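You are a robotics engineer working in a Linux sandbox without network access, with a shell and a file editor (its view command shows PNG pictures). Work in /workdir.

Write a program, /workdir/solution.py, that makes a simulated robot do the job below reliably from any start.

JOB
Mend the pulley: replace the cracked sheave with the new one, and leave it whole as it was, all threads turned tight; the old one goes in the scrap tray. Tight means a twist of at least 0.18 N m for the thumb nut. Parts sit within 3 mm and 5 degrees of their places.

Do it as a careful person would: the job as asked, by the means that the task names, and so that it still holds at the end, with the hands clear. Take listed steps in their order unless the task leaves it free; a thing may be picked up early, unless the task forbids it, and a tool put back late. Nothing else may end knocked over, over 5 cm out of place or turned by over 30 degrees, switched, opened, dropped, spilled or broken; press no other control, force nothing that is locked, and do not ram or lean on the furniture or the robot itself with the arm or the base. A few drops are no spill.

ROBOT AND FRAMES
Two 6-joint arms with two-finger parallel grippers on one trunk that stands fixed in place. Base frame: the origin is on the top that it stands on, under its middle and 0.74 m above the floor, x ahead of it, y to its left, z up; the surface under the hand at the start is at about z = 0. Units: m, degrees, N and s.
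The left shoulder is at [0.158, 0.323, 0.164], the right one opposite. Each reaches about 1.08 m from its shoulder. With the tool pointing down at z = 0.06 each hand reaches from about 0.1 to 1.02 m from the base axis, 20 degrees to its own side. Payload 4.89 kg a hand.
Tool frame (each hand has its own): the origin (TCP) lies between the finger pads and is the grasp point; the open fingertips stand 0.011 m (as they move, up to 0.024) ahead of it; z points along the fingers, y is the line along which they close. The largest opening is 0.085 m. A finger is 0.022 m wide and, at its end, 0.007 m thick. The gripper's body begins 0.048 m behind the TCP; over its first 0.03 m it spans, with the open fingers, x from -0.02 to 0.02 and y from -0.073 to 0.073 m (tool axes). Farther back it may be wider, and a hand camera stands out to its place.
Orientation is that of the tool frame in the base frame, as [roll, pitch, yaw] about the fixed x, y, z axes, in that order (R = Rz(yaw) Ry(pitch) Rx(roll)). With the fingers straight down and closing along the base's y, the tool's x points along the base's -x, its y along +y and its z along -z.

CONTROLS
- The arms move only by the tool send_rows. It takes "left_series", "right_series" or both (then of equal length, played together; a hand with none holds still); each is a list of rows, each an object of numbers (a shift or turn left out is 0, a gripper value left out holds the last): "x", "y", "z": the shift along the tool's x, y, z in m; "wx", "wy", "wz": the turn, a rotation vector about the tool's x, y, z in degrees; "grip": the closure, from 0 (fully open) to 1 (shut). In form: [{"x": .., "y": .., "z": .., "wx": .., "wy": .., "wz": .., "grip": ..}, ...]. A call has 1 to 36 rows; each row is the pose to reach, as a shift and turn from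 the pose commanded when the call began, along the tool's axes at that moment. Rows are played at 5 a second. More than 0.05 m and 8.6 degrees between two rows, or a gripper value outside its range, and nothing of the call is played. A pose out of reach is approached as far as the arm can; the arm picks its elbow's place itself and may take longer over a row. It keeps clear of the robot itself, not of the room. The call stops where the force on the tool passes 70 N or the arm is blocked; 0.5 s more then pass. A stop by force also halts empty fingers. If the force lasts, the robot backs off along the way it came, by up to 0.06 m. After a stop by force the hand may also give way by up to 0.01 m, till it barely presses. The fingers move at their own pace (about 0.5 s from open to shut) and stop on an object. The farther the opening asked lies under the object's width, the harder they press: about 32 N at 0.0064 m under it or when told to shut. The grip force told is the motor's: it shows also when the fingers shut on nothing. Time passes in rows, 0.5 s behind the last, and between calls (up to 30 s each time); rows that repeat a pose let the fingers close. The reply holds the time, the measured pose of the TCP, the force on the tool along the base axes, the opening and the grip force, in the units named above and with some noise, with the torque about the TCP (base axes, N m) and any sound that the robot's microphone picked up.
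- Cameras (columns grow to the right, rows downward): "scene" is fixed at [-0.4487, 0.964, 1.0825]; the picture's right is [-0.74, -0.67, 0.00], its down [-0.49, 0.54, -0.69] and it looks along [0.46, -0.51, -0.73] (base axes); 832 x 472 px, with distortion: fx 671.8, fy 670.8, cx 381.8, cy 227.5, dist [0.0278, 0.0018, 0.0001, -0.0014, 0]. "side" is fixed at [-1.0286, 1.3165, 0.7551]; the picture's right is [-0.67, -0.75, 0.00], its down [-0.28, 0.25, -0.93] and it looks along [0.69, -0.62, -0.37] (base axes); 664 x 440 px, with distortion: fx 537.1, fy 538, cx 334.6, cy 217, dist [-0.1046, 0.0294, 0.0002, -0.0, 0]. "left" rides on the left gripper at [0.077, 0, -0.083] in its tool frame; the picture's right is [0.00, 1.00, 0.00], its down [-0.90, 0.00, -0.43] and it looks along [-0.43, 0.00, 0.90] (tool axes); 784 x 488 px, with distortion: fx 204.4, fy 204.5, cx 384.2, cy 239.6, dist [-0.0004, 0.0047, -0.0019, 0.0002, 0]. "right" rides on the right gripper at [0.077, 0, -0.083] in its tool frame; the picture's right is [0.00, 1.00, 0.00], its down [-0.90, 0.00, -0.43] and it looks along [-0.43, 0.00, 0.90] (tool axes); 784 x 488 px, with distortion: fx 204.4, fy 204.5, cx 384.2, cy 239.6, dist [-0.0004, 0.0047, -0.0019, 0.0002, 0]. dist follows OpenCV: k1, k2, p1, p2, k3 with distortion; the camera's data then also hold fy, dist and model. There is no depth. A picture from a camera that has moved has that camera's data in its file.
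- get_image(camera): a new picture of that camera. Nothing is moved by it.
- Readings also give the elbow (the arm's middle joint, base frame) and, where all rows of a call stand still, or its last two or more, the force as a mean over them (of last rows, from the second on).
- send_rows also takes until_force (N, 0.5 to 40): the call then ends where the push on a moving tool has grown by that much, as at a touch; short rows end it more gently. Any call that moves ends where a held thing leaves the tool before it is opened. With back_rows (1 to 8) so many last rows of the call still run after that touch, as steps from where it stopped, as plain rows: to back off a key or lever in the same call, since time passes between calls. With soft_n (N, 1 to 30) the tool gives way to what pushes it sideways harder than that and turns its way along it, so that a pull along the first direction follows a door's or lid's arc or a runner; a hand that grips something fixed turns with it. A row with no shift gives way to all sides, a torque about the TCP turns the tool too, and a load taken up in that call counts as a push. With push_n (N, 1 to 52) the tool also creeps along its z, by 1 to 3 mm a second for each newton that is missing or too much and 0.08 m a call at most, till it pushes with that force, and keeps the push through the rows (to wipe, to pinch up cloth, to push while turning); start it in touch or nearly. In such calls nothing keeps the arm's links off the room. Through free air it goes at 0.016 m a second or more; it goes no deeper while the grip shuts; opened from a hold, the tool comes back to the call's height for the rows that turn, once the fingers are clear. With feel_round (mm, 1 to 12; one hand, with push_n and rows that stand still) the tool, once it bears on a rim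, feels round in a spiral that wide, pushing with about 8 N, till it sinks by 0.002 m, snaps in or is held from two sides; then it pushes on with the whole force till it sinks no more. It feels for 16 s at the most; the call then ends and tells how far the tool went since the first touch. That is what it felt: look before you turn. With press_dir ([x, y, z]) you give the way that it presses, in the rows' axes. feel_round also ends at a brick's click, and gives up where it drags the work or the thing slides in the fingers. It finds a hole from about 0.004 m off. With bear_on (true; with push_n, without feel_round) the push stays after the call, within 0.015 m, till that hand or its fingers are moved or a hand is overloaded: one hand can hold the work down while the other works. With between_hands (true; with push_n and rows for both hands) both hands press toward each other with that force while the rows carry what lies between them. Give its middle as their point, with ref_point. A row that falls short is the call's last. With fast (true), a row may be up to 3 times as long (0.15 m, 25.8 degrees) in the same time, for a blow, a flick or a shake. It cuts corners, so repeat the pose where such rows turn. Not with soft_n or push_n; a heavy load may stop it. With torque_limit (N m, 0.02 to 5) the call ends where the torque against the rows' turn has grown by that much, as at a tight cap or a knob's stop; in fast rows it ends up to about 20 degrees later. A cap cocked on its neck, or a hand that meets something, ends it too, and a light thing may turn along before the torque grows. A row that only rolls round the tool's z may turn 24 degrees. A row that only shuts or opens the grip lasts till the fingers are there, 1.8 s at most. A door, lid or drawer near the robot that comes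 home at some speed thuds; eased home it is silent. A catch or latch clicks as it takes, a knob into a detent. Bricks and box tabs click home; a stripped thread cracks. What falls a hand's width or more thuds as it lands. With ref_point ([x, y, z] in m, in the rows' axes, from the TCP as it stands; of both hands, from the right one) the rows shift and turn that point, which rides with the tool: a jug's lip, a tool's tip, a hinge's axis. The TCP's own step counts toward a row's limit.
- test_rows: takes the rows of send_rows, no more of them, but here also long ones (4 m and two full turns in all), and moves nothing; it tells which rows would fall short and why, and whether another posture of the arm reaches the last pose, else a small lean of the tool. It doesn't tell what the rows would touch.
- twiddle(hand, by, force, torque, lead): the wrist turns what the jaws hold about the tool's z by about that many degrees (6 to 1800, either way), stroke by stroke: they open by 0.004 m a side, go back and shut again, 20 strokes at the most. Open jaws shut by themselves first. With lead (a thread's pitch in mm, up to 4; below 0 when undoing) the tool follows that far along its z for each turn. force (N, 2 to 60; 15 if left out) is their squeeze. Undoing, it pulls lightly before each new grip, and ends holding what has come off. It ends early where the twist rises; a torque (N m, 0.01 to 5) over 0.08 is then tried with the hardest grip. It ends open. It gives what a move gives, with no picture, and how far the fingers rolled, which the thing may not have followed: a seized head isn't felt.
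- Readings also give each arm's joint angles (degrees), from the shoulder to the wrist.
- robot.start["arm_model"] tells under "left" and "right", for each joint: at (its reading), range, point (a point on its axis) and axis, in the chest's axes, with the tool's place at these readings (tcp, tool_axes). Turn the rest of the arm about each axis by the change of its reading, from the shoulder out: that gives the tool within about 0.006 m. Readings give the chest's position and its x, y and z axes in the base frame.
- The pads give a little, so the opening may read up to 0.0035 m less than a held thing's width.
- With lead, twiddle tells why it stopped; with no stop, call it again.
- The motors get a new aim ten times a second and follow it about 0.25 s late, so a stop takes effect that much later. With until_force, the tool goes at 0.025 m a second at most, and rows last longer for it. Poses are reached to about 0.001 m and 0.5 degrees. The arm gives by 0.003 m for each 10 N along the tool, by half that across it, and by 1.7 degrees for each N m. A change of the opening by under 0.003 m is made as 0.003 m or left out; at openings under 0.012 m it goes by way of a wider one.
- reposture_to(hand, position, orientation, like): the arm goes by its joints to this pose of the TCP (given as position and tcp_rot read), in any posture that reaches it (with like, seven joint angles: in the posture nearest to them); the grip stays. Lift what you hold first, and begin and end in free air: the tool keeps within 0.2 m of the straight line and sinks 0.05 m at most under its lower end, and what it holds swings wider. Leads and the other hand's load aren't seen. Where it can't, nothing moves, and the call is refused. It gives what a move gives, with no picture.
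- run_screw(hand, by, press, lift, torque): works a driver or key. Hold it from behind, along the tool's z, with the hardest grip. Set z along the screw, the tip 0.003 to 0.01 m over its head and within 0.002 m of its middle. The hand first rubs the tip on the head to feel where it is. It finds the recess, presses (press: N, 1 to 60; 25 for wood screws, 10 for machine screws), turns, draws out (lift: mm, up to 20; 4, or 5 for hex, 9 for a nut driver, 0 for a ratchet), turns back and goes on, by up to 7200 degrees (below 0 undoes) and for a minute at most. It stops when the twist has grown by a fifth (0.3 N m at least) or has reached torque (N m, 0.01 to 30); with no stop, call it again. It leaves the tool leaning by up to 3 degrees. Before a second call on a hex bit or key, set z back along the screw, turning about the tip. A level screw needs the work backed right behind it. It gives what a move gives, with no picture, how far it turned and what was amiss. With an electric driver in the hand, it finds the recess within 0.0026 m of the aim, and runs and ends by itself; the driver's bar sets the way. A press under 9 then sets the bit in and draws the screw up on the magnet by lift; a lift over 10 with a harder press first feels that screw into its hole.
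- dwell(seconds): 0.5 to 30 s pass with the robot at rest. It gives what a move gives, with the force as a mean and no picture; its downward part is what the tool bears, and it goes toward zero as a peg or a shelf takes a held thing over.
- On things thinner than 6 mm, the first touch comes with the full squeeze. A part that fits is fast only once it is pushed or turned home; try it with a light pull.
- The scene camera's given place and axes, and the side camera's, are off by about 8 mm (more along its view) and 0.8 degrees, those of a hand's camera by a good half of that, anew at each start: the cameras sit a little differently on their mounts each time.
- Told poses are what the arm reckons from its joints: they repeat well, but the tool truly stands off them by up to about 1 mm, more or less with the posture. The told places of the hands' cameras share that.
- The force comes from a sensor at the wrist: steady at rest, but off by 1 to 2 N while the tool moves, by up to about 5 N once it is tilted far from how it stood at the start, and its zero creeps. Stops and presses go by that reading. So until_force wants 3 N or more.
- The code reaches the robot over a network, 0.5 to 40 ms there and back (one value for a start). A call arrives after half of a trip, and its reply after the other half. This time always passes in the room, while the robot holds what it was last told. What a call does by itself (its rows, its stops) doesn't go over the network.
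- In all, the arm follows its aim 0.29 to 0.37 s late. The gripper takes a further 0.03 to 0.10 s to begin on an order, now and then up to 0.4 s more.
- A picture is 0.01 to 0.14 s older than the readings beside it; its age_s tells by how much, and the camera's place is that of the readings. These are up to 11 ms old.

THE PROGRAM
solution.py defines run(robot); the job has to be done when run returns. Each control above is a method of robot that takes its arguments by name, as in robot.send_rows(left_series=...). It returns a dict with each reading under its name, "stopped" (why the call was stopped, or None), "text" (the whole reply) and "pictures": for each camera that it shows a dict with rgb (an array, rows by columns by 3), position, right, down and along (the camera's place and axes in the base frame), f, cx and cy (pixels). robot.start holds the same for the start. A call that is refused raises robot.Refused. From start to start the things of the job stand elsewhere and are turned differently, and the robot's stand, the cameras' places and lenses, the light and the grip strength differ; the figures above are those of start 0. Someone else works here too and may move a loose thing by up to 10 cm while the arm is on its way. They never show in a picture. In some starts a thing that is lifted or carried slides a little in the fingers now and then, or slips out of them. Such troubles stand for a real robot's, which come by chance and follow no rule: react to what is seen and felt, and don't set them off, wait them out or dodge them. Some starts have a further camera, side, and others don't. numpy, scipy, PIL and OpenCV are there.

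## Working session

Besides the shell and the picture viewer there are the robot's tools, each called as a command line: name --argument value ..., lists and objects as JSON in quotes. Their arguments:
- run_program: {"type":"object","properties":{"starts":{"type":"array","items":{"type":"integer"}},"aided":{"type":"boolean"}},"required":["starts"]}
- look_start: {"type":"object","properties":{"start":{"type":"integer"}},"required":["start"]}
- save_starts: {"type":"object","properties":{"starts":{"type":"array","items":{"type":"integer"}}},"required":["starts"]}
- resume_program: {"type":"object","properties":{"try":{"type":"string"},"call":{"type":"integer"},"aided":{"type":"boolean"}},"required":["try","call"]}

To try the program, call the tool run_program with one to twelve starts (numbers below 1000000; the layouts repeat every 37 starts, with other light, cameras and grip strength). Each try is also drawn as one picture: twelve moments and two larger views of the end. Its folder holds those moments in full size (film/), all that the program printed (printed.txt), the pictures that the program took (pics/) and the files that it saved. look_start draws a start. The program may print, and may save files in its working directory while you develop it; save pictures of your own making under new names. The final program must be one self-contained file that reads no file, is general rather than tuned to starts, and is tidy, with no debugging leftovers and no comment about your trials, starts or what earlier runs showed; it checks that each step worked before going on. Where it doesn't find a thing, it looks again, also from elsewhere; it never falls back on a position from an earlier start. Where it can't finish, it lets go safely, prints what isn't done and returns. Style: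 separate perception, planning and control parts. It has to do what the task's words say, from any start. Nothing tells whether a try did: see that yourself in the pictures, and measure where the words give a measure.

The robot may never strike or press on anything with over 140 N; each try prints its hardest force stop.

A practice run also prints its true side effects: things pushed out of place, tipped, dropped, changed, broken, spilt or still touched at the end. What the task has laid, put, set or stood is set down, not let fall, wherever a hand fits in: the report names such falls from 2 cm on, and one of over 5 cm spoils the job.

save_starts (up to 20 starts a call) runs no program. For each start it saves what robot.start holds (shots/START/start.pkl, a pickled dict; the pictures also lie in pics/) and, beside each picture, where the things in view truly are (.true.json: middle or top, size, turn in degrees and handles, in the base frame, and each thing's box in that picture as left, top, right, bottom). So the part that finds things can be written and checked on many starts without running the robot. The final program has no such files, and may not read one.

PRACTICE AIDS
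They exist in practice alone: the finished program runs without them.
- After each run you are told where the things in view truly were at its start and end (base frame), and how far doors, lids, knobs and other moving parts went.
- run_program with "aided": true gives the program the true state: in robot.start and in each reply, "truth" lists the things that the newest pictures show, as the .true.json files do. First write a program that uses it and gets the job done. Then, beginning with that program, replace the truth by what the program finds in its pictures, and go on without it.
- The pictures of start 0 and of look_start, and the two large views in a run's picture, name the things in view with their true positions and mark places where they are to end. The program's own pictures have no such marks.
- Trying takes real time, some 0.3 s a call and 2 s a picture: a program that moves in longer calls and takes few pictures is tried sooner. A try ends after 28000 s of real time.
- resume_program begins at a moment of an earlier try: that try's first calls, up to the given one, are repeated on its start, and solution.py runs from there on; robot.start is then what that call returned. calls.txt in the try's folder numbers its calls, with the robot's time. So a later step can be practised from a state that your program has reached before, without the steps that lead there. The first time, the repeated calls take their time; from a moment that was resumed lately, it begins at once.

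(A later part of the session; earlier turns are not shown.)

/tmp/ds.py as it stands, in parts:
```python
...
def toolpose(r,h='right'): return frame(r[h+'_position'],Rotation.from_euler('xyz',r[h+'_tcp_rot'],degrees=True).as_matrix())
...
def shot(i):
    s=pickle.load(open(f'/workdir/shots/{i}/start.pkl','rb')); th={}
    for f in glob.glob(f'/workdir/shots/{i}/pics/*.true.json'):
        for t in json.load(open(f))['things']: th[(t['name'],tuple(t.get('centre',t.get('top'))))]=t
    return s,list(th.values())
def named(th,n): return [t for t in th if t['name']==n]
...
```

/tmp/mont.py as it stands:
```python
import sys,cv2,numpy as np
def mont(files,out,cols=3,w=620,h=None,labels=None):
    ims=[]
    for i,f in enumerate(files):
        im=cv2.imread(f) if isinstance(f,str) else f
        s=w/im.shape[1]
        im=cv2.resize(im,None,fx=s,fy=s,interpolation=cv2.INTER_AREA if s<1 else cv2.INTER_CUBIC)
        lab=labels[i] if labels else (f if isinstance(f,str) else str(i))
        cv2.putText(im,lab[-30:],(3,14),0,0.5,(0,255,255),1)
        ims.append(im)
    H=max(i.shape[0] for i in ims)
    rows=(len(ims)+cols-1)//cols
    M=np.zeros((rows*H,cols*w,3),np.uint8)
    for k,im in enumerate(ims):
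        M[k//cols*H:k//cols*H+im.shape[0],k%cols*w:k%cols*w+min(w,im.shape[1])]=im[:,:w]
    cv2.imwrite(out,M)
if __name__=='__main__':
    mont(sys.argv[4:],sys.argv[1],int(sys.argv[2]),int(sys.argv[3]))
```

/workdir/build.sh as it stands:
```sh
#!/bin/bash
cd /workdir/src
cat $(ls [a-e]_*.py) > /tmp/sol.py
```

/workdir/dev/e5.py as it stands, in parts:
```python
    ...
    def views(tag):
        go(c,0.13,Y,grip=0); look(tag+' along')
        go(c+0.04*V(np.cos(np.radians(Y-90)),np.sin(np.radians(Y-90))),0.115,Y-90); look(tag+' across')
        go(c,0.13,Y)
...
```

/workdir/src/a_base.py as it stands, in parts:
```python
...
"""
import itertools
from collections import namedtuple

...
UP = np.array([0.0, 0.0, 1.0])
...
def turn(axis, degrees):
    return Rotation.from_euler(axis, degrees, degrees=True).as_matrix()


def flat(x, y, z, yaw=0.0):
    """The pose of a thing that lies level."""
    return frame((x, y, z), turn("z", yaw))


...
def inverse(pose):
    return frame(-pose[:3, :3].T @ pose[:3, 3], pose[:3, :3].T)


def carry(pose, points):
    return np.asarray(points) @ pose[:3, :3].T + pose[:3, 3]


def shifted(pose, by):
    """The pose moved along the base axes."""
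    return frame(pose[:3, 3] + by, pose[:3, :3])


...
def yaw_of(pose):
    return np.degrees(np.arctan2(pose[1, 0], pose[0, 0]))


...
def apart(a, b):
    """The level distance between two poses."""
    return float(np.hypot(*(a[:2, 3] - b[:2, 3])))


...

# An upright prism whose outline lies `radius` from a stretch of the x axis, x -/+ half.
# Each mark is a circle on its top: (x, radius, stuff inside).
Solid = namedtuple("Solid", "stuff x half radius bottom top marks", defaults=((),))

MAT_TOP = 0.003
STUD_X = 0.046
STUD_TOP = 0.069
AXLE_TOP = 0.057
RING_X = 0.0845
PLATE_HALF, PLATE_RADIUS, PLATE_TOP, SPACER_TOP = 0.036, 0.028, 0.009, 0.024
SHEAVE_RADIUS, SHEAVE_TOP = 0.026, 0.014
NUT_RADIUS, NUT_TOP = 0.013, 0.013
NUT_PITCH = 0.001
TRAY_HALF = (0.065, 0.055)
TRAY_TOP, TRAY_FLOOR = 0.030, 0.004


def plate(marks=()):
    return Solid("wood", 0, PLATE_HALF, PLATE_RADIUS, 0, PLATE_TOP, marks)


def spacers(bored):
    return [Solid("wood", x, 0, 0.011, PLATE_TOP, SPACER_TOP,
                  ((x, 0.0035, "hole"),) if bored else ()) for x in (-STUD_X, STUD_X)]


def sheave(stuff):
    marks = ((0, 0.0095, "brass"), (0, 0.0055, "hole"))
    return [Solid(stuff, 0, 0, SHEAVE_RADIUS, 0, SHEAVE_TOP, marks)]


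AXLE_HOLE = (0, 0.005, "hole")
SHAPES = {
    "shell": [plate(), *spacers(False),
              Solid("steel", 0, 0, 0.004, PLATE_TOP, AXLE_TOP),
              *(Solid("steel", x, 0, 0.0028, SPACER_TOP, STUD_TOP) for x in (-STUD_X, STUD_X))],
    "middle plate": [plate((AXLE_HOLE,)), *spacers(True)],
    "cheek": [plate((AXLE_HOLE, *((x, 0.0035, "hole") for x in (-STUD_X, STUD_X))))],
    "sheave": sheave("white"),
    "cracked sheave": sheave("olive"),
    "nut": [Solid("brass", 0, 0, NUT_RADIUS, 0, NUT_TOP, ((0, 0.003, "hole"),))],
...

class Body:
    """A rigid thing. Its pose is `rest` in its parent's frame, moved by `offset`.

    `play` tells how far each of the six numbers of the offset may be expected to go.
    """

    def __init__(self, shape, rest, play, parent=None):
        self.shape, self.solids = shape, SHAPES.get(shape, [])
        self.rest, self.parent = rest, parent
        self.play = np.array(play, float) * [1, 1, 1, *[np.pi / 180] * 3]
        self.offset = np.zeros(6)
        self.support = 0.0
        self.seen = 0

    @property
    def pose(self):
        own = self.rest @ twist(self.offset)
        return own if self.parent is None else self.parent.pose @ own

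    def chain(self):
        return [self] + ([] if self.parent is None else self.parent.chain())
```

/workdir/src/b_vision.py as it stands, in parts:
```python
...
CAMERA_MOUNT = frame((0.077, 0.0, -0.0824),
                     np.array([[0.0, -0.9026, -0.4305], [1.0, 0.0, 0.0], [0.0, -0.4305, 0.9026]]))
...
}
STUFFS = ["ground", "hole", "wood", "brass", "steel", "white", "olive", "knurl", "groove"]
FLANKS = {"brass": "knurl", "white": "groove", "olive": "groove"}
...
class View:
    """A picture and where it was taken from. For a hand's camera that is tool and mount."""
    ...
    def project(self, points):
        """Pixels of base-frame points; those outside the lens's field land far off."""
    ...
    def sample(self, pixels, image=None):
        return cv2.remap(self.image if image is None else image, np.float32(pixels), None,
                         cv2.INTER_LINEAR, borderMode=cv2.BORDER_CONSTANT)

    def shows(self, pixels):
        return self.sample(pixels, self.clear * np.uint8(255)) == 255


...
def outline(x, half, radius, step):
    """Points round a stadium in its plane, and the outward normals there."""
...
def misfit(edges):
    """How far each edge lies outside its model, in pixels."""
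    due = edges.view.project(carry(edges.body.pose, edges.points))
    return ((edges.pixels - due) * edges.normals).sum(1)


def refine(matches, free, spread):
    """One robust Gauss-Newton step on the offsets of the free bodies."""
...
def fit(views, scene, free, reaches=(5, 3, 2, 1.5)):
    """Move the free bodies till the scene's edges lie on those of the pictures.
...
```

View /tmp/v/a.png

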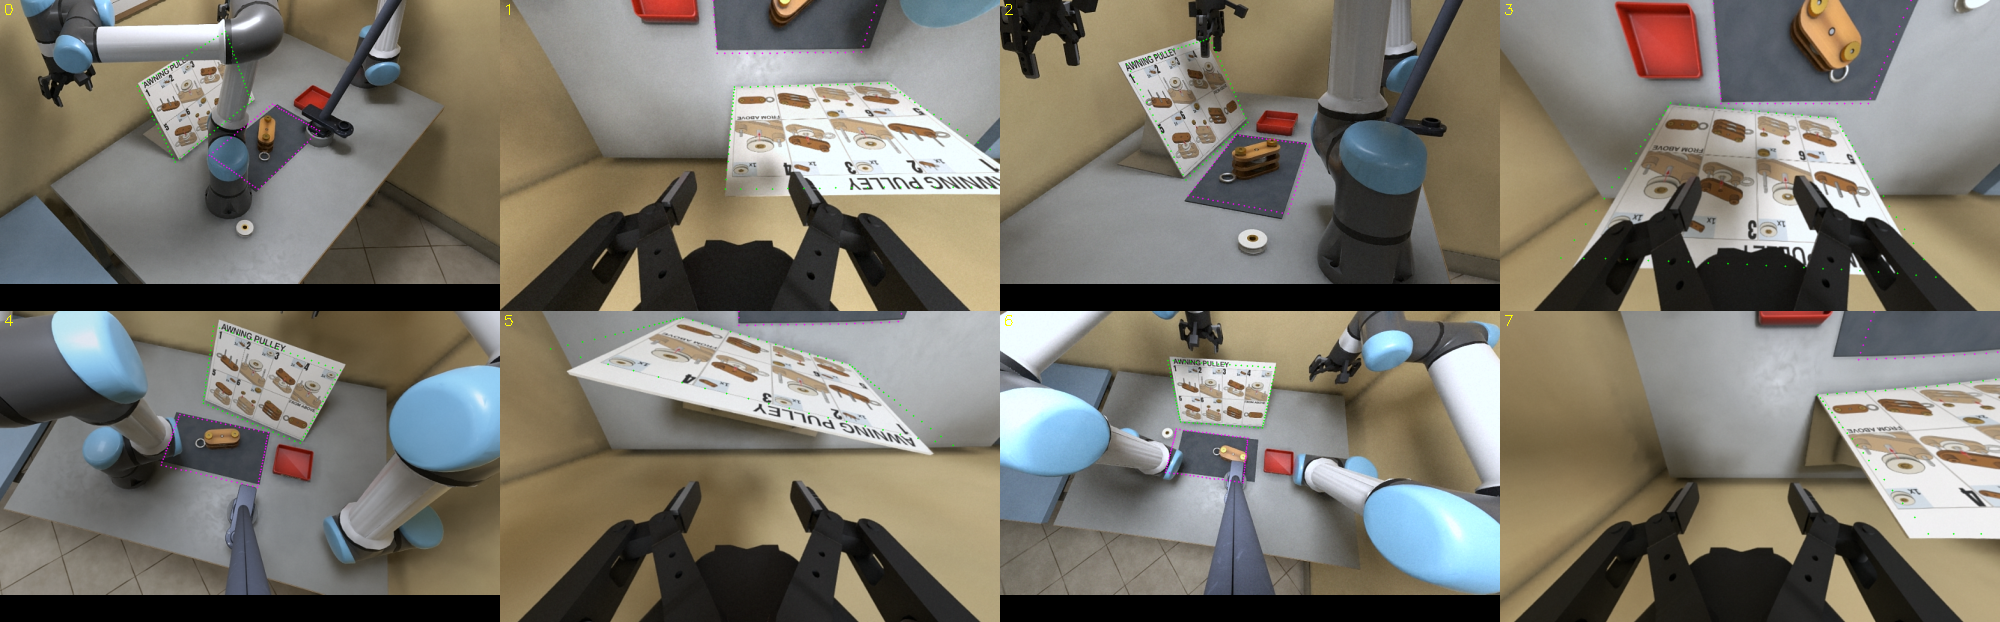

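```bash
cd /workdir/src && python3 - <<'E'
s=open('a_base.py').read()
i=s.index('# An upright prism'); j=s.index('class Body:')
s=s[:i]+'''# An upright prism whose outline lies `radius` from a stretch of the x axis, x -/+ half.
# Each mark is a circle on its top: (x, radius, stuff inside).
Solid = namedtuple("Solid", "stuff x half radius bottom top marks", defaults=((),))

MAT_TOP, MAT_HALF = 0.003, (0.11, 0.18)
TRAY_TOP, TRAY_FLOOR, TRAY_HALF = 0.030, 0.004, (0.065, 0.055)
LEAFLET_HALF, LEAFLET_TOP, LEAFLET_LEAN, LEAFLET_DEPTH = 0.21, 0.265, 0.165, 0.195
PLATE_HALF, PLATE_RADIUS, PLATE_TOP, SPACER_TOP = 0.036, 0.028, 0.009, 0.024
SHEAVE_RADIUS, SHEAVE_TOP = 0.026, 0.014
NUT_RADIUS, NUT_TOP, NUT_PITCH = 0.013, 0.013, 0.001
THREAD = 0.0057  # a nut that is only laid on its stud stands this high over its seat
STUDS, STUD_TOP, AXLE_TOP, EYE_X = (-0.046, 0.046), 0.069, 0.057, 0.085


def plate(marks=()):
    return Solid("wood", 0, PLATE_HALF, PLATE_RADIUS, 0, PLATE_TOP, marks)


def spacers(bored):
    return [Solid("wood", x, 0, 0.012, PLATE_TOP, SPACER_TOP, ((x, 0.0036, "hole"),) * bored) for x in STUDS]


def pin(x, radius, bottom, top):
    """A steel pin; lower down it mirrors the wood and gives no edge."""
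    return [Solid("mirror", x, 0, radius, bottom, top - 0.011), Solid("steel", x, 0, radius, top - 0.011, top)]


def sheave(stuff):
    return [Solid(stuff, 0, 0, SHEAVE_RADIUS - 0.0002, 0, SHEAVE_TOP, ((0, 0.0099, "brass"), (0, 0.006, "hole")))]


AXLE_HOLE = (0, 0.0055, "hole")
SHAPES = {
    "shell": [plate(), *spacers(False), *pin(0, 0.0039, PLATE_TOP, AXLE_TOP),
              *(solid for x in STUDS for solid in pin(x, 0.0027, SPACER_TOP, STUD_TOP - 0.0007))],
    "middle plate": [plate((AXLE_HOLE,)), *spacers(True)],
    "cheek": [plate((AXLE_HOLE, *((x, 0.0036, "hole") for x in STUDS)))],
    "sheave": sheave("white"),
    "cracked sheave": sheave("olive"),
    "nut": [Solid("brass", 0, 0, NUT_RADIUS - 0.0004, 0, NUT_TOP, ((0, 0.0032, "hole"),))],
}
PLATES = ("shell", "middle plate", "cheek")


class Part:
    """A part of the pulley. `place` is "pulley", "loose", "hand" or "tray"."""

    def __init__(self, name, shape, x, z, place="pulley"):
        self.name, self.shape, self.place = name, shape, place
        self.seat = flat(x, 0, z)
        self.raised = 0.0
        self.pose = None

    @property
    def is_plate(self):
        return self.shape in PLATES

    @property
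    def width(self):
        return 2 * (PLATE_RADIUS if self.is_plate else NUT_RADIUS if self.shape == "nut" else SHEAVE_RADIUS)

    @property
    def height(self):
        return max(solid.top for solid in SHAPES[self.shape])

    def discs(self):
        """The outline as discs in the part's own frame: x, y, z, radius."""
        xs = np.linspace(-PLATE_HALF, PLATE_HALF, 5) if self.is_plate else [0.0]
        return np.array([(x, 0, 0, self.width / 2) for x in xs])


class Bench:
    """What is known of the things on the table."""

    def __init__(self):
        self.mat = self.leaflet = self.tray = self.pulley = None
        self.layers = [Part("lower sheave", "cracked sheave", 0, PLATE_TOP),
                       Part("middle plate", "middle plate", 0, SPACER_TOP),
                       Part("upper sheave", "sheave", 0, SPACER_TOP + PLATE_TOP),
                       Part("outer cheek", "cheek", 0, 2 * SPACER_TOP)]
        self.nuts = [Part(f"{name} thumb nut", "nut", x, 2 * SPACER_TOP + PLATE_TOP)
                     for name, x in zip(("first", "second"), STUDS)]
        self.spare = Part("new sheave", "sheave", 0, PLATE_TOP, "loose")
        self.parts = [*self.layers, self.spare, *self.nuts]

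    def at(self, *places):
        return [part for part in self.parts if part.place in places and (part.pose is not None or part.place == "pulley")]

    def plate_levels(self):
        """The heights of the undersides of the plates now in the pulley, over its foot."""
        return sorted([0.0] + [part.seat[2, 3] for part in self.at("pulley") if part.is_plate])

    def mat_margin(self, points):
        """How far inside the mat's edge each point lies; below zero it is outside."""
        local = carry(inverse(self.mat), points)
        return np.min(np.subtract(MAT_HALF, np.abs(local[..., :2])), -1)

    def ground(self, point):
        return MAT_TOP if self.mat is None or self.mat_margin(np.append(point[:2], 0)) > 0 else 0.0

    def posts(self, without=()):
        """The loose things as upright cylinders: x, y, radius, top."""
        posts = [np.zeros((0, 4))]

        def add(pose, points, radius, top):
            posts.append([(*carry(pose, (x, y, 0))[:2], radius, pose[2, 3] + top) for x, y in points])

        if self.pulley is not None and "pulley" not in without:
            top = STUD_TOP + 0.001 + max(nut.raised for nut in self.nuts)
            add(self.pulley, [(x, 0) for x in np.linspace(-PLATE_HALF, PLATE_HALF, 5)], PLATE_RADIUS + 0.001, top)
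            add(self.pulley, [(-EYE_X, 0), (EYE_X, 0)], 0.021, PLATE_TOP)
        if self.tray is not None and "tray" not in without:
            rim = [(x, y) for x in np.linspace(-0.05, 0.05, 4) for y in np.linspace(-0.04, 0.04, 4)]
            add(self.tray, rim, 0.021, TRAY_TOP)
        for part in self.at("loose"):
            if part not in without:
                add(part.pose, part.discs()[:, :2], part.width / 2, part.height)
        return np.vstack(posts)


'''+s[j:]
s=s.replace("import itertools\n","import heapq\nimport itertools\n")
open('a_base.py','w').write(s)

s=open('b_vision.py').read()
s=s.replace('"olive", "knurl", "groove"]','"olive", "knurl", "groove", "mirror"]')
s+='''

# ---- Seeking things anywhere in a picture --------------------------------------------

# A shade of the picture is greater at the inner points than at the outer ones.
Probe = namedtuple("Probe", "shade inner outer")
Sighting = namedtuple("Sighting", "score x y yaw")


def shades(view):
    """Four measures of each pixel, scaled so that a clear edge is a step of one or more."""
    red, green, blue = np.moveaxis(cv2.GaussianBlur(view.image, (0, 0), 0.7), 2, 0)
    total, light = red + green + blue + 40, np.log(green + blue + 20) / 0.22
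    return {"warm": np.clip(np.minimum(red - blue, 3.5 * (green - blue)) / total, 0, 0.3) / 0.13,
            "red": np.clip((red + blue - 2 * green) / total, 0, 0.4) / 0.2,
            "light": light, "dark": -light}


def rings(shade, inner, outer, z, half=0.0):
    """A probe between two stadium outlines (circles, if half is 0) at a height."""
    points, normals = outline(0, half, 0.02, 0.009)
    core = points - 0.02 * normals + z * UP
    return Probe(shade, core + inner * normals, core + outer * normals)


def border(shade, corners, gap, sides=range(4)):
    """A probe across the sides of a flat four-sided figure."""
    corners = np.array(corners, float)
    inner, outer = [], []
    for i in sides:
        a, b, c = (corners[(i + k) % 4] for k in range(3))
        inward = gap * (c - b) / np.linalg.norm(c - b)
        points = np.linspace(a, b, 14)[1:-1]
        inner.append(points + inward)
        outer.append(points - inward)
    return Probe(shade, np.vstack(inner), np.vstack(outer))


def oblong(half, z):
    return [(sx * half[0], sy * half[1], z) for sx, sy in ((-1, -1), (-1, 1), (1, 1), (1, -1))]


def probes_for(shape, z):
    """The probes for a part whose underside is at height z."""
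    top = z + SHAPES[shape][0].top
    if shape in PLATES:
        probe = rings("warm", PLATE_RADIUS - 0.004, PLATE_RADIUS + 0.004, top, PLATE_HALF)
        off_sheave = np.abs(probe.inner[:, 0]) > 0.015
        return [Probe("warm", probe.inner[off_sheave], probe.outer[off_sheave])]
    if shape == "nut":
        return [rings("warm", 0.009, 0.018, top), rings("warm", 0.009, 0.022, top), rings("light", 0.008, 0, top)]
    if shape == "sheave":
        return [rings("warm", 0.008, 0.015, top), rings("warm", 0.008, 0.021, top),
                rings("light", 0.021, 0.031, top), rings("light", 0.016, 0.002, top)]
    return [rings("light", 0.008, 0.015, top), rings("warm", 0.008, 0.02, top), rings("warm", 0.021, 0.032, top)]


MAT_PROBES = [border("dark", oblong(MAT_HALF, MAT_TOP), 0.006)]
TRAY_PROBES = [border("red", oblong(TRAY_HALF, TRAY_TOP), 0.005)]
LEAFLET_FACE = [(LEAFLET_LEAN, -LEAFLET_HALF, LEAFLET_TOP), (0, -LEAFLET_HALF, 0),
                (0, LEAFLET_HALF, 0), (LEAFLET_LEAN, LEAFLET_HALF, LEAFLET_TOP)]
LEAFLET_PROBES = [border("light", LEAFLET_FACE, 0.006, [1]), border("light", LEAFLET_FACE, 0.006, [0, 2])]


def seek(views, probes, centre, span, yaws=(0,), cell=0.002, count=4):
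    """The places within `span` of `centre` where the probes answer best, best first."""
    reach = int(max(np.hypot(*p.outer[:, :2].T).max() for p in probes) / cell) + 8
    size = 2 * int(span / cell) + 1
    line = (np.arange(size + 2 * reach) - reach - size // 2) * cell
    plane = np.stack(np.meshgrid(centre[0] + line, centre[1] + line, [0.0], indexing="ij"), -1)[:, :, 0]
    scores = np.zeros((len(yaws), size, size), np.float32)
    for view in views:
        images, levels = shades(view), {}

        def window(shade, point):
            key = (shade, round(point[2], 3))
            if key not in levels:
                pixels = view.project(plane + key[1] * UP)
                levels[key] = np.where(view.shows(pixels), view.sample(pixels, images[shade]), np.nan)
            i, j = np.round(point[:2] / cell).astype(int) + reach
            return levels[key][i:i + size, j:j + size]

        for k, yaw in enumerate(yaws):
            spin = turn("z", yaw).T
            for probe in probes:
                for inner, outer in zip(probe.inner @ spin, probe.outer @ spin):
                    step = window(probe.shade, inner) - window(probe.shade, outer)
                    step = np.where(step == step, np.clip(step, -1, 1), 0)
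                    scores[k] += step / (len(views) * len(probes) * len(probe.inner))
    # A saturated answer is a plateau; smoothing puts the peak in its middle.
    scores = np.array([cv2.GaussianBlur(score, (0, 0), 0.8) for score in scores])
    best, which, found = scores.max(0), scores.argmax(0), []
    for _ in range(count):
        i, j = np.unravel_index(best.argmax(), best.shape)
        found.append(Sighting(float(best[i, j]), *plane[i + reach, j + reach, :2], yaws[which[i, j]]))
        cv2.circle(best, (int(j), int(i)), int(0.02 / cell), -1, -1)
    return found


# ---- Reading the things' poses from pictures -----------------------------------------

FIXED = (1e-6,) * 6
ON_PINS = (0.0006, 0.0006, 0.0002, 0.05, 0.05, 0.6)
ON_THREAD = (0.0002, 0.0002, 0.0005, 0.05, 0.05, 0.05)
ON_TABLE = (0.02, 0.02, 0.001, 0.2, 0.2, 10)
ANY_HEIGHT = (0.02, 0.02, 0.006, 0.5, 0.5, 10)


class Perception:
    """Finds the things in views, and notes on the bench where they are."""

    def __init__(self, bench):
        self.bench = bench

    def stack(self, pose, play=ON_TABLE):
        """The pulley as it now is: its shell, and a body for each part in it."""
        shell = Body("shell", pose, play)
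        bodies = {"shell": shell}
        for part in self.bench.at("pulley"):
            seat = shifted(part.seat, part.raised * UP)
            bodies[part] = Body(part.shape, seat, ON_THREAD if part.shape == "nut" else ON_PINS, shell)
        return bodies

    def backdrop(self, without=None):
        """Bodies for what may hide a thing or lie behind it."""
        bodies = [Body(part.shape, part.pose, FIXED) for part in self.bench.at("loose") if part is not without]
        if self.bench.pulley is not None and without != "pulley":
            bodies += self.stack(self.bench.pulley).values()
        return bodies

    def taken(self, sighting, without):
        """Whether something else is known to lie at that place."""
        others = [part.pose for part in self.bench.at("loose", "tray") if part is not without]
        if without != "pulley" and self.bench.pulley is not None:
            others += [self.bench.pulley @ part.seat for part in self.bench.at("pulley")] + [self.bench.pulley]
        return any(apart(pose, flat(sighting.x, sighting.y, 0)) < 0.015 for pose in others)

    def room(self, views):
        """Find the mat and the leaflet."""
        mat = seek(views, MAT_PROBES, (0.25, 0.1), 0.24, np.arange(-12, 13, 2), 0.004, 1)[0]
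        if mat.score < 0.3:
            return False
        leaflet = seek(views, LEAFLET_PROBES, (mat.x + 0.3, mat.y), 0.25, np.arange(-20, 21, 2), 0.005, 1)[0]
        if leaflet.score < 0.2:
            return False
        self.bench.mat = flat(mat.x, mat.y, 0, mat.yaw)
        self.bench.leaflet = flat(leaflet.x, leaflet.y, 0, leaflet.yaw)
        return True

    def tray(self, view, centre, span):
        tray = seek([view], TRAY_PROBES, centre, span, np.arange(0, 180, 5), 0.003, 1)[0]
        if tray.score > 0.45:
            self.bench.tray = flat(tray.x, tray.y, 0, tray.yaw)
        return tray.score > 0.45

    def pulley(self, view, centre, span, play=ON_TABLE, also=()):
        """Find the pulley; gives its bodies and their edges, or None. `also` is fitted with it."""
        bench = self.bench
        level = bench.plate_levels()[-1]
        known = 90.0 if bench.pulley is None else yaw_of(bench.pulley)
        guesses = [] if bench.pulley is None else [Sighting(1.0, *bench.pulley[:2, 3], known)]
        sightings = seek([view], probes_for("shell", MAT_TOP + level), centre, span, known + np.arange(-90, 90, 5))
        for sighting in [s for s in sightings if s.score > 0.3 and not self.taken(s, "pulley")] + guesses:
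            foot = bench.ground((sighting.x, sighting.y))
            bodies = self.stack(flat(sighting.x, sighting.y, foot, sighting.yaw), play)
            free = [*bodies.values(), *also]
            edges = fit([view], free + self.backdrop("pulley"), free, (7, 4, 2.5, 1.5))
            top = max((b for b in bodies.values() if b.shape in PLATES), key=lambda b: b.pose[2, 3])
            if top.support > 0.6 and top.seen > 25 and abs(bodies["shell"].offset[2]) < 0.003 + play[2]:
                self.note_pulley(bodies)
                return bodies, edges
        return None

    def note_pulley(self, bodies):
        pose = bodies["shell"].pose
        self.bench.pulley = flat(*pose[:3, 3], yaw_of(pose))
        for part in self.bench.at("pulley"):
            part.pose = flat(*bodies[part].pose[:3, 3], yaw_of(bodies[part].pose))

    def sightings(self, view, part, centre, span):
        """Likely places of a part that lies on the table."""
        known = 90.0 if part.pose is None else yaw_of(part.pose)
        yaws = known + np.arange(-90, 90, 5) if part.is_plate else (known,)
        found = seek([view], probes_for(part.shape, MAT_TOP), centre, span, yaws, count=6)
        return [s for s in found if s.score > 0.35 and not self.taken(s, part)]

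    def part(self, view, part, centre, span, play=ON_TABLE):
        """Find a part on the table or in the tray; gives its body and edges, or None."""
        for sighting in self.sightings(view, part, centre, span):
            foot = TRAY_FLOOR if part.place == "tray" else self.bench.ground((sighting.x, sighting.y))
            body = Body(part.shape, flat(sighting.x, sighting.y, foot, sighting.yaw), play)
            edges = fit([view], [body] + self.backdrop(part), [body], (6, 4, 2.5, 1.5))
            if body.support > 0.55 and body.seen > 15 and abs(body.offset[2]) < 0.004 + play[2]:
                part.pose = flat(*body.pose[:3, 3], yaw_of(body.pose))
                return {part: body}, edges
        return None

    def in_hand(self, view, part, grip):
        """A body for the held part, which may have slid or swung between the pads."""
        slide = 0.001 if part.shape == "nut" else 0.003
        body = Body(part.shape, grip, (0.003, 0.0004, slide, 0.3, 4, 0.5), Body("tool", view.tool, FIXED))
        fit([view], [body] + self.backdrop(), [body], (6, 4, 2.5, 1.5))
        return body

    def calibrate(self, views, bodies, edges):
        """Fit a hand camera's mount to several views of one thing; False if they disagree."""
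        mount = views[0].mount
        before, free = mount.offset, [*bodies, mount]
        for spread in (50, 50, 10, 4, 2):
            refine(edges, free, spread)
        edges = fit(views, list(bodies), free, (2.5, 1.5))
        shares = [np.mean(np.concatenate([np.abs(misfit(e)) < 0.9 for e in edges if e.view is view])) for view in views]
        agreed = min(shares) > 0.6 and np.all(np.abs(mount.offset) < 3.5 * mount.play)
        if not agreed:
            mount.offset = before
        return agreed
'''
open('b_vision.py','w').write(s)
E
/workdir/build.sh; cat > /tmp/t5.py <<'E'
from ds import *
import time
# spare from start pictures
ims=[]
for i in range(37):
    s,th=shot(i)
    sp=[t for t in named(th,'sheave') if t['centre'][2]<0.01]
    out=[]
    for cam,p in s['pictures'].items():
        if cam in('left','right'): v=View(p,toolpose(s,cam),Body('c',CAMERA_MOUNT,FIXED),0.085)
        else: v=View(p)
        f=seek([v],probes_for('sheave',0),(0.12,0.35),0.4,count=3)
        out.append(cam+' '+' '.join('%.2f%s'%(g.score,'*' if sp and np.hypot(g.x-sp[0]['centre'][0],g.y-sp[0]['centre'][1])<0.06 else '') for g in f[:2]))
    print(i,bool(sp),' | '.join(out))
E
cd /tmp; time python3 t5.py
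```

```text
0 True scene 0.95* 0.72 | right 0.60 0.59 | left 0.62 0.56 | side 0.75* 0.43
1 True scene 0.91* 0.65 | right 0.54 0.52 | left 0.54 0.53 | side 0.42* 0.41
2 True scene 0.90* 0.55 | right 0.60 0.59 | left 0.58 0.56 | side 0.86* 0.61
3 True scene 0.95* 0.59 | right 0.59 0.52 | left 0.56 0.50 | side 0.60 0.48
4 True scene 0.94* 0.48 | right 0.59 0.50 | left 0.54 0.52 | side 0.92* 0.54
5 True scene 0.88* 0.55 | right 0.60 0.60 | left 0.77* 0.59 | side 0.93* 0.56
6 True scene 0.72 0.60 | right 0.59 0.54 | left 0.53 0.50 | side 0.79* 0.44
7 True scene 0.92* 0.53 | right 0.31 0.25 | left 0.44 0.39 | side 0.64* 0.46
8 True scene 0.94* 0.56 | right 0.60 0.55 | left 0.58 0.48 | side 0.66* 0.49
9 True scene 0.95* 0.47 | right 0.86* 0.63 | left 0.54 0.53 | side 0.67* 0.48
10 True scene 0.93* 0.45 | right 0.84* 0.57 | left 0.82* 0.49 | side 0.89* 0.42
11 True scene 0.77* 0.47 | right 0.61 0.60 | left 0.56 0.55 | side 0.62* 0.53
12 True scene 0.69 0.60 | right 0.54 0.54 | left 0.56 0.55 | side 0.57 0.57
13 True scene 0.68 0.61 | right 0.62 0.62 | left 0.58 0.54 | side 0.83* 0.52
14 True scene 0.86* 0.63 | right 0.57 0.52 | left 0.60 0.58 | side 0.79* 0.50
15 True scene 0.89* 0.68 | right 0.59 0.58 | left 0.55 0.54 | side 0.62 0.59
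16 True scene 0.93* 0.51 | right 0.58 0.58 | left 0.57 0.54 | side 0.64* 0.41
17 True scene 0.84* 0.48 | right 0.58 0.52 | left 0.58 0.51 | side 0.94* 0.58
18 True scene 0.61 0.56 | right 0.60 0.60 | left 0.66 0.60 | side 0.70 0.69*
19 True scene 0.87* 0.65 | right 0.55 0.51 | left 0.63* 0.51 | side 0.92* 0.49
20 True scene 0.89* 0.52 | right 0.93* 0.47 | left 0.40 0.36 | side 0.82* 0.50
21 True scene 0.89* 0.70 | right 0.50 0.48 | left 0.63* 0.63 | side 0.81* 0.59
22 True scene 0.79* 0.67 | right 0.58 0.57 | left 0.65 0.64 | side 0.81* 0.64
23 True scene 0.83* 0.56 | right 0.82* 0.59 | left 0.67* 0.57 | side 0.93* 0.52
24 True scene 0.66* 0.55 | right 0.61 0.60 | left 0.63 0.59 | side 0.91* 0.55
25 True scene 0.78* 0.57 | right 0.58 0.55 | left 0.94* 0.54 | side 0.91* 0.60
26 True scene 0.95* 0.54 | right 0.90* 0.58 | left 0.56 0.55* | side 0.83* 0.62
27 True scene 0.89* 0.62 | right 0.64 0.63 | left 0.57 0.56 | side 0.89* 0.66
28 True scene 0.58 0.54 | right 0.50 0.49 | left 0.60 0.58 | side 0.65 0.59
29 True scene 0.95* 0.62 | right 0.63 0.58 | left 0.58 0.56 | side 0.69 0.61
30 True scene 0.84* 0.52 | right 0.59 0.57 | left 0.53 0.44 | side 0.74* 0.69
31 True scene 0.84* 0.38 | right 0.52 0.51 | left 0.51 0.43 | side 0.92* 0.43
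32 True scene 0.75* 0.64 | right 0.62 0.50 | left 0.56 0.52 | side 0.90* 0.62
33 True scene 0.93* 0.52 | right 0.61 0.60 | left 0.67* 0.53 | side 0.69* 0.44
34 True scene 0.95* 0.47 | right 0.57 0.54 | left 0.94* 0.56 | side 0.68* 0.48
35 True scene 0.44 0.43 | right 0.54 0.46 | left 0.50 0.45 | side 0.92* 0.51
36 True scene 0.86* 0.64 | right 0.59 0.58 | left 0.77* 0.55 | side 0.61 0.58
real	0m8.082s
user	0m6.966s
sys	0m1.479s
```

```bash
cd /workdir; ls; ls src dev; cat build.sh; cat src/a_base.py
```

```text
build.sh
dev
pics
runs
shots
solution.py
src
start0
dev:
e1.py
e2.py
e3.py
e4.py
e5.py
e6.py
e7.py
xlib.py

src:
a_base.py
b_vision.py
#!/bin/bash
cd /workdir/src
cat $(ls [a-e]_*.py) > /tmp/sol.py
"""Mend the pulley: change its cracked sheave for the new one and scrap the old one.

The file has five parts: geometry and the model of the things, perception, planning,
control, and the job itself. Units are metres, degrees, newtons and newton metres.
"""
import heapq
import itertools
from collections import namedtuple

import cv2
import numpy as np
from scipy.spatial.transform import Rotation


# ======================================================================================
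# Geometry and the model of the things
# ======================================================================================

UP = np.array([0.0, 0.0, 1.0])


class Trouble(Exception):
    """A step that can't be done; the text says which."""


def frame(position=(0, 0, 0), rotation=None):
    pose = np.eye(4)
    pose[:3, 3] = position
    if rotation is not None:
        pose[:3, :3] = rotation
    return pose


def turn(axis, degrees):
    return Rotation.from_euler(axis, degrees, degrees=True).as_matrix()


def flat(x, y, z, yaw=0.0):
    """The pose of a thing that lies level."""
    return frame((x, y, z), turn("z", yaw))


def twist(six):
    """The pose given by a shift and a rotation vector in radians."""
    return frame(six[:3], Rotation.from_rotvec(six[3:]).as_matrix())


def inverse(pose):
    return frame(-pose[:3, :3].T @ pose[:3, 3], pose[:3, :3].T)


def carry(pose, points):
    return np.asarray(points) @ pose[:3, :3].T + pose[:3, 3]


def shifted(pose, by):
    """The pose moved along the base axes."""
    return frame(pose[:3, 3] + by, pose[:3, :3])


def at_height(pose, z):
    return shifted(pose, (z - pose[2, 3]) * UP)


def swung(pose, centre, degrees):
    """The pose turned about the upright through a point."""
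    return flat(*centre[:2], 0, degrees) @ frame((-centre[0], -centre[1], 0)) @ pose


def yaw_of(pose):
    return np.degrees(np.arctan2(pose[1, 0], pose[0, 0]))


def wrap(degrees, period=360.0):
    return (degrees + period / 2) % period - period / 2


def apart(a, b):
    """The level distance between two poses."""
    return float(np.hypot(*(a[:2, 3] - b[:2, 3])))


def angle_between(a, b):
    return np.degrees(Rotation.from_matrix(a[:3, :3].T @ b[:3, :3]).magnitude())


def pointing_down(yaw, tilt=0.0):
    """Tool axes with the camera on the side away from yaw; tilt leans the tips toward yaw."""
    return turn("z", yaw) @ np.diag([-1.0, 1.0, -1.0]) @ turn("y", -tilt)


# An upright prism whose outline lies `radius` from a stretch of the x axis, x -/+ half.
# Each mark is a circle on its top: (x, radius, stuff inside).
Solid = namedtuple("Solid", "stuff x half radius bottom top marks", defaults=((),))

MAT_TOP, MAT_HALF = 0.003, (0.11, 0.18)
TRAY_TOP, TRAY_FLOOR, TRAY_HALF = 0.030, 0.004, (0.065, 0.055)
LEAFLET_HALF, LEAFLET_TOP, LEAFLET_LEAN, LEAFLET_DEPTH = 0.21, 0.265, 0.165, 0.195
PLATE_HALF, PLATE_RADIUS, PLATE_TOP, SPACER_TOP = 0.036, 0.028, 0.009, 0.024
SHEAVE_RADIUS, SHEAVE_TOP = 0.026, 0.014
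NUT_RADIUS, NUT_TOP, NUT_PITCH = 0.013, 0.013, 0.001
THREAD = 0.0057  # a nut that is only laid on its stud stands this high over its seat
STUDS, STUD_TOP, AXLE_TOP, EYE_X = (-0.046, 0.046), 0.069, 0.057, 0.085


def plate(marks=()):
    return Solid("wood", 0, PLATE_HALF, PLATE_RADIUS, 0, PLATE_TOP, marks)


def spacers(bored):
    return [Solid("wood", x, 0, 0.012, PLATE_TOP, SPACER_TOP, ((x, 0.0036, "hole"),) * bored) for x in STUDS]


def pin(x, radius, bottom, top):
    """A steel pin; lower down it mirrors the wood and gives no edge."""
    return [Solid("mirror", x, 0, radius, bottom, top - 0.011), Solid("steel", x, 0, radius, top - 0.011, top)]


def sheave(stuff):
    return [Solid(stuff, 0, 0, SHEAVE_RADIUS - 0.0002, 0, SHEAVE_TOP, ((0, 0.0099, "brass"), (0, 0.006, "hole")))]


AXLE_HOLE = (0, 0.0055, "hole")
SHAPES = {
    "shell": [plate(), *spacers(False), *pin(0, 0.0039, PLATE_TOP, AXLE_TOP),
              *(solid for x in STUDS for solid in pin(x, 0.0027, SPACER_TOP, STUD_TOP - 0.0007))],
    "middle plate": [plate((AXLE_HOLE,)), *spacers(True)],
    "cheek": [plate((AXLE_HOLE, *((x, 0.0036, "hole") for x in STUDS)))],
    "sheave": sheave("white"),
    "cracked sheave": sheave("olive"),
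    "nut": [Solid("brass", 0, 0, NUT_RADIUS - 0.0004, 0, NUT_TOP, ((0, 0.0032, "hole"),))],
}
PLATES = ("shell", "middle plate", "cheek")


class Part:
    """A part of the pulley. `place` is "pulley", "loose", "hand" or "tray"."""

    def __init__(self, name, shape, x, z, place="pulley"):
        self.name, self.shape, self.place = name, shape, place
        self.seat = flat(x, 0, z)
        self.raised = 0.0
        self.pose = None

    @property
    def is_plate(self):
        return self.shape in PLATES

    @property
    def width(self):
        return 2 * (PLATE_RADIUS if self.is_plate else NUT_RADIUS if self.shape == "nut" else SHEAVE_RADIUS)

    @property
    def height(self):
        return max(solid.top for solid in SHAPES[self.shape])

    def discs(self):
        """The outline as discs in the part's own frame: x, y, z, radius."""
        xs = np.linspace(-PLATE_HALF, PLATE_HALF, 5) if self.is_plate else [0.0]
        return np.array([(x, 0, 0, self.width / 2) for x in xs])


class Bench:
    """What is known of the things on the table."""

    def __init__(self):
        self.mat = self.leaflet = self.tray = self.pulley = None
        self.layers = [Part("lower sheave", "cracked sheave", 0, PLATE_TOP),
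                       Part("middle plate", "middle plate", 0, SPACER_TOP),
                       Part("upper sheave", "sheave", 0, SPACER_TOP + PLATE_TOP),
                       Part("outer cheek", "cheek", 0, 2 * SPACER_TOP)]
        self.nuts = [Part(f"{name} thumb nut", "nut", x, 2 * SPACER_TOP + PLATE_TOP)
                     for name, x in zip(("first", "second"), STUDS)]
        self.spare = Part("new sheave", "sheave", 0, PLATE_TOP, "loose")
        self.parts = [*self.layers, self.spare, *self.nuts]

    def at(self, *places):
        return [part for part in self.parts if part.place in places and (part.pose is not None or part.place == "pulley")]

    def plate_levels(self):
        """The heights of the undersides of the plates now in the pulley, over its foot."""
        return sorted([0.0] + [part.seat[2, 3] for part in self.at("pulley") if part.is_plate])

    def mat_margin(self, points):
        """How far inside the mat's edge each point lies; below zero it is outside."""
        local = carry(inverse(self.mat), points)
        return np.min(np.subtract(MAT_HALF, np.abs(local[..., :2])), -1)

    def ground(self, point):
        return MAT_TOP if self.mat is None or self.mat_margin(np.append(point[:2], 0)) > 0 else 0.0

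    def posts(self, without=()):
        """The loose things as upright cylinders: x, y, radius, top."""
        posts = [np.zeros((0, 4))]

        def add(pose, points, radius, top):
            posts.append([(*carry(pose, (x, y, 0))[:2], radius, pose[2, 3] + top) for x, y in points])

        if self.pulley is not None and "pulley" not in without:
            top = STUD_TOP + 0.001 + max(nut.raised for nut in self.nuts)
            add(self.pulley, [(x, 0) for x in np.linspace(-PLATE_HALF, PLATE_HALF, 5)], PLATE_RADIUS + 0.001, top)
            add(self.pulley, [(-EYE_X, 0), (EYE_X, 0)], 0.021, PLATE_TOP)
        if self.tray is not None and "tray" not in without:
            rim = [(x, y) for x in np.linspace(-0.05, 0.05, 4) for y in np.linspace(-0.04, 0.04, 4)]
            add(self.tray, rim, 0.021, TRAY_TOP)
        for part in self.at("loose"):
            if part not in without:
                add(part.pose, part.discs()[:, :2], part.width / 2, part.height)
        return np.vstack(posts)


class Body:
    """A rigid thing. Its pose is `rest` in its parent's frame, moved by `offset`.

    `play` tells how far each of the six numbers of the offset may be expected to go.
    """

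    def __init__(self, shape, rest, play, parent=None):
        self.shape, self.solids = shape, SHAPES.get(shape, [])
        self.rest, self.parent = rest, parent
        self.play = np.array(play, float) * [1, 1, 1, *[np.pi / 180] * 3]
        self.offset = np.zeros(6)
        self.support = 0.0
        self.seen = 0

    @property
    def pose(self):
        own = self.rest @ twist(self.offset)
        return own if self.parent is None else self.parent.pose @ own

    def chain(self):
        return [self] + ([] if self.parent is None else self.parent.chain())
```

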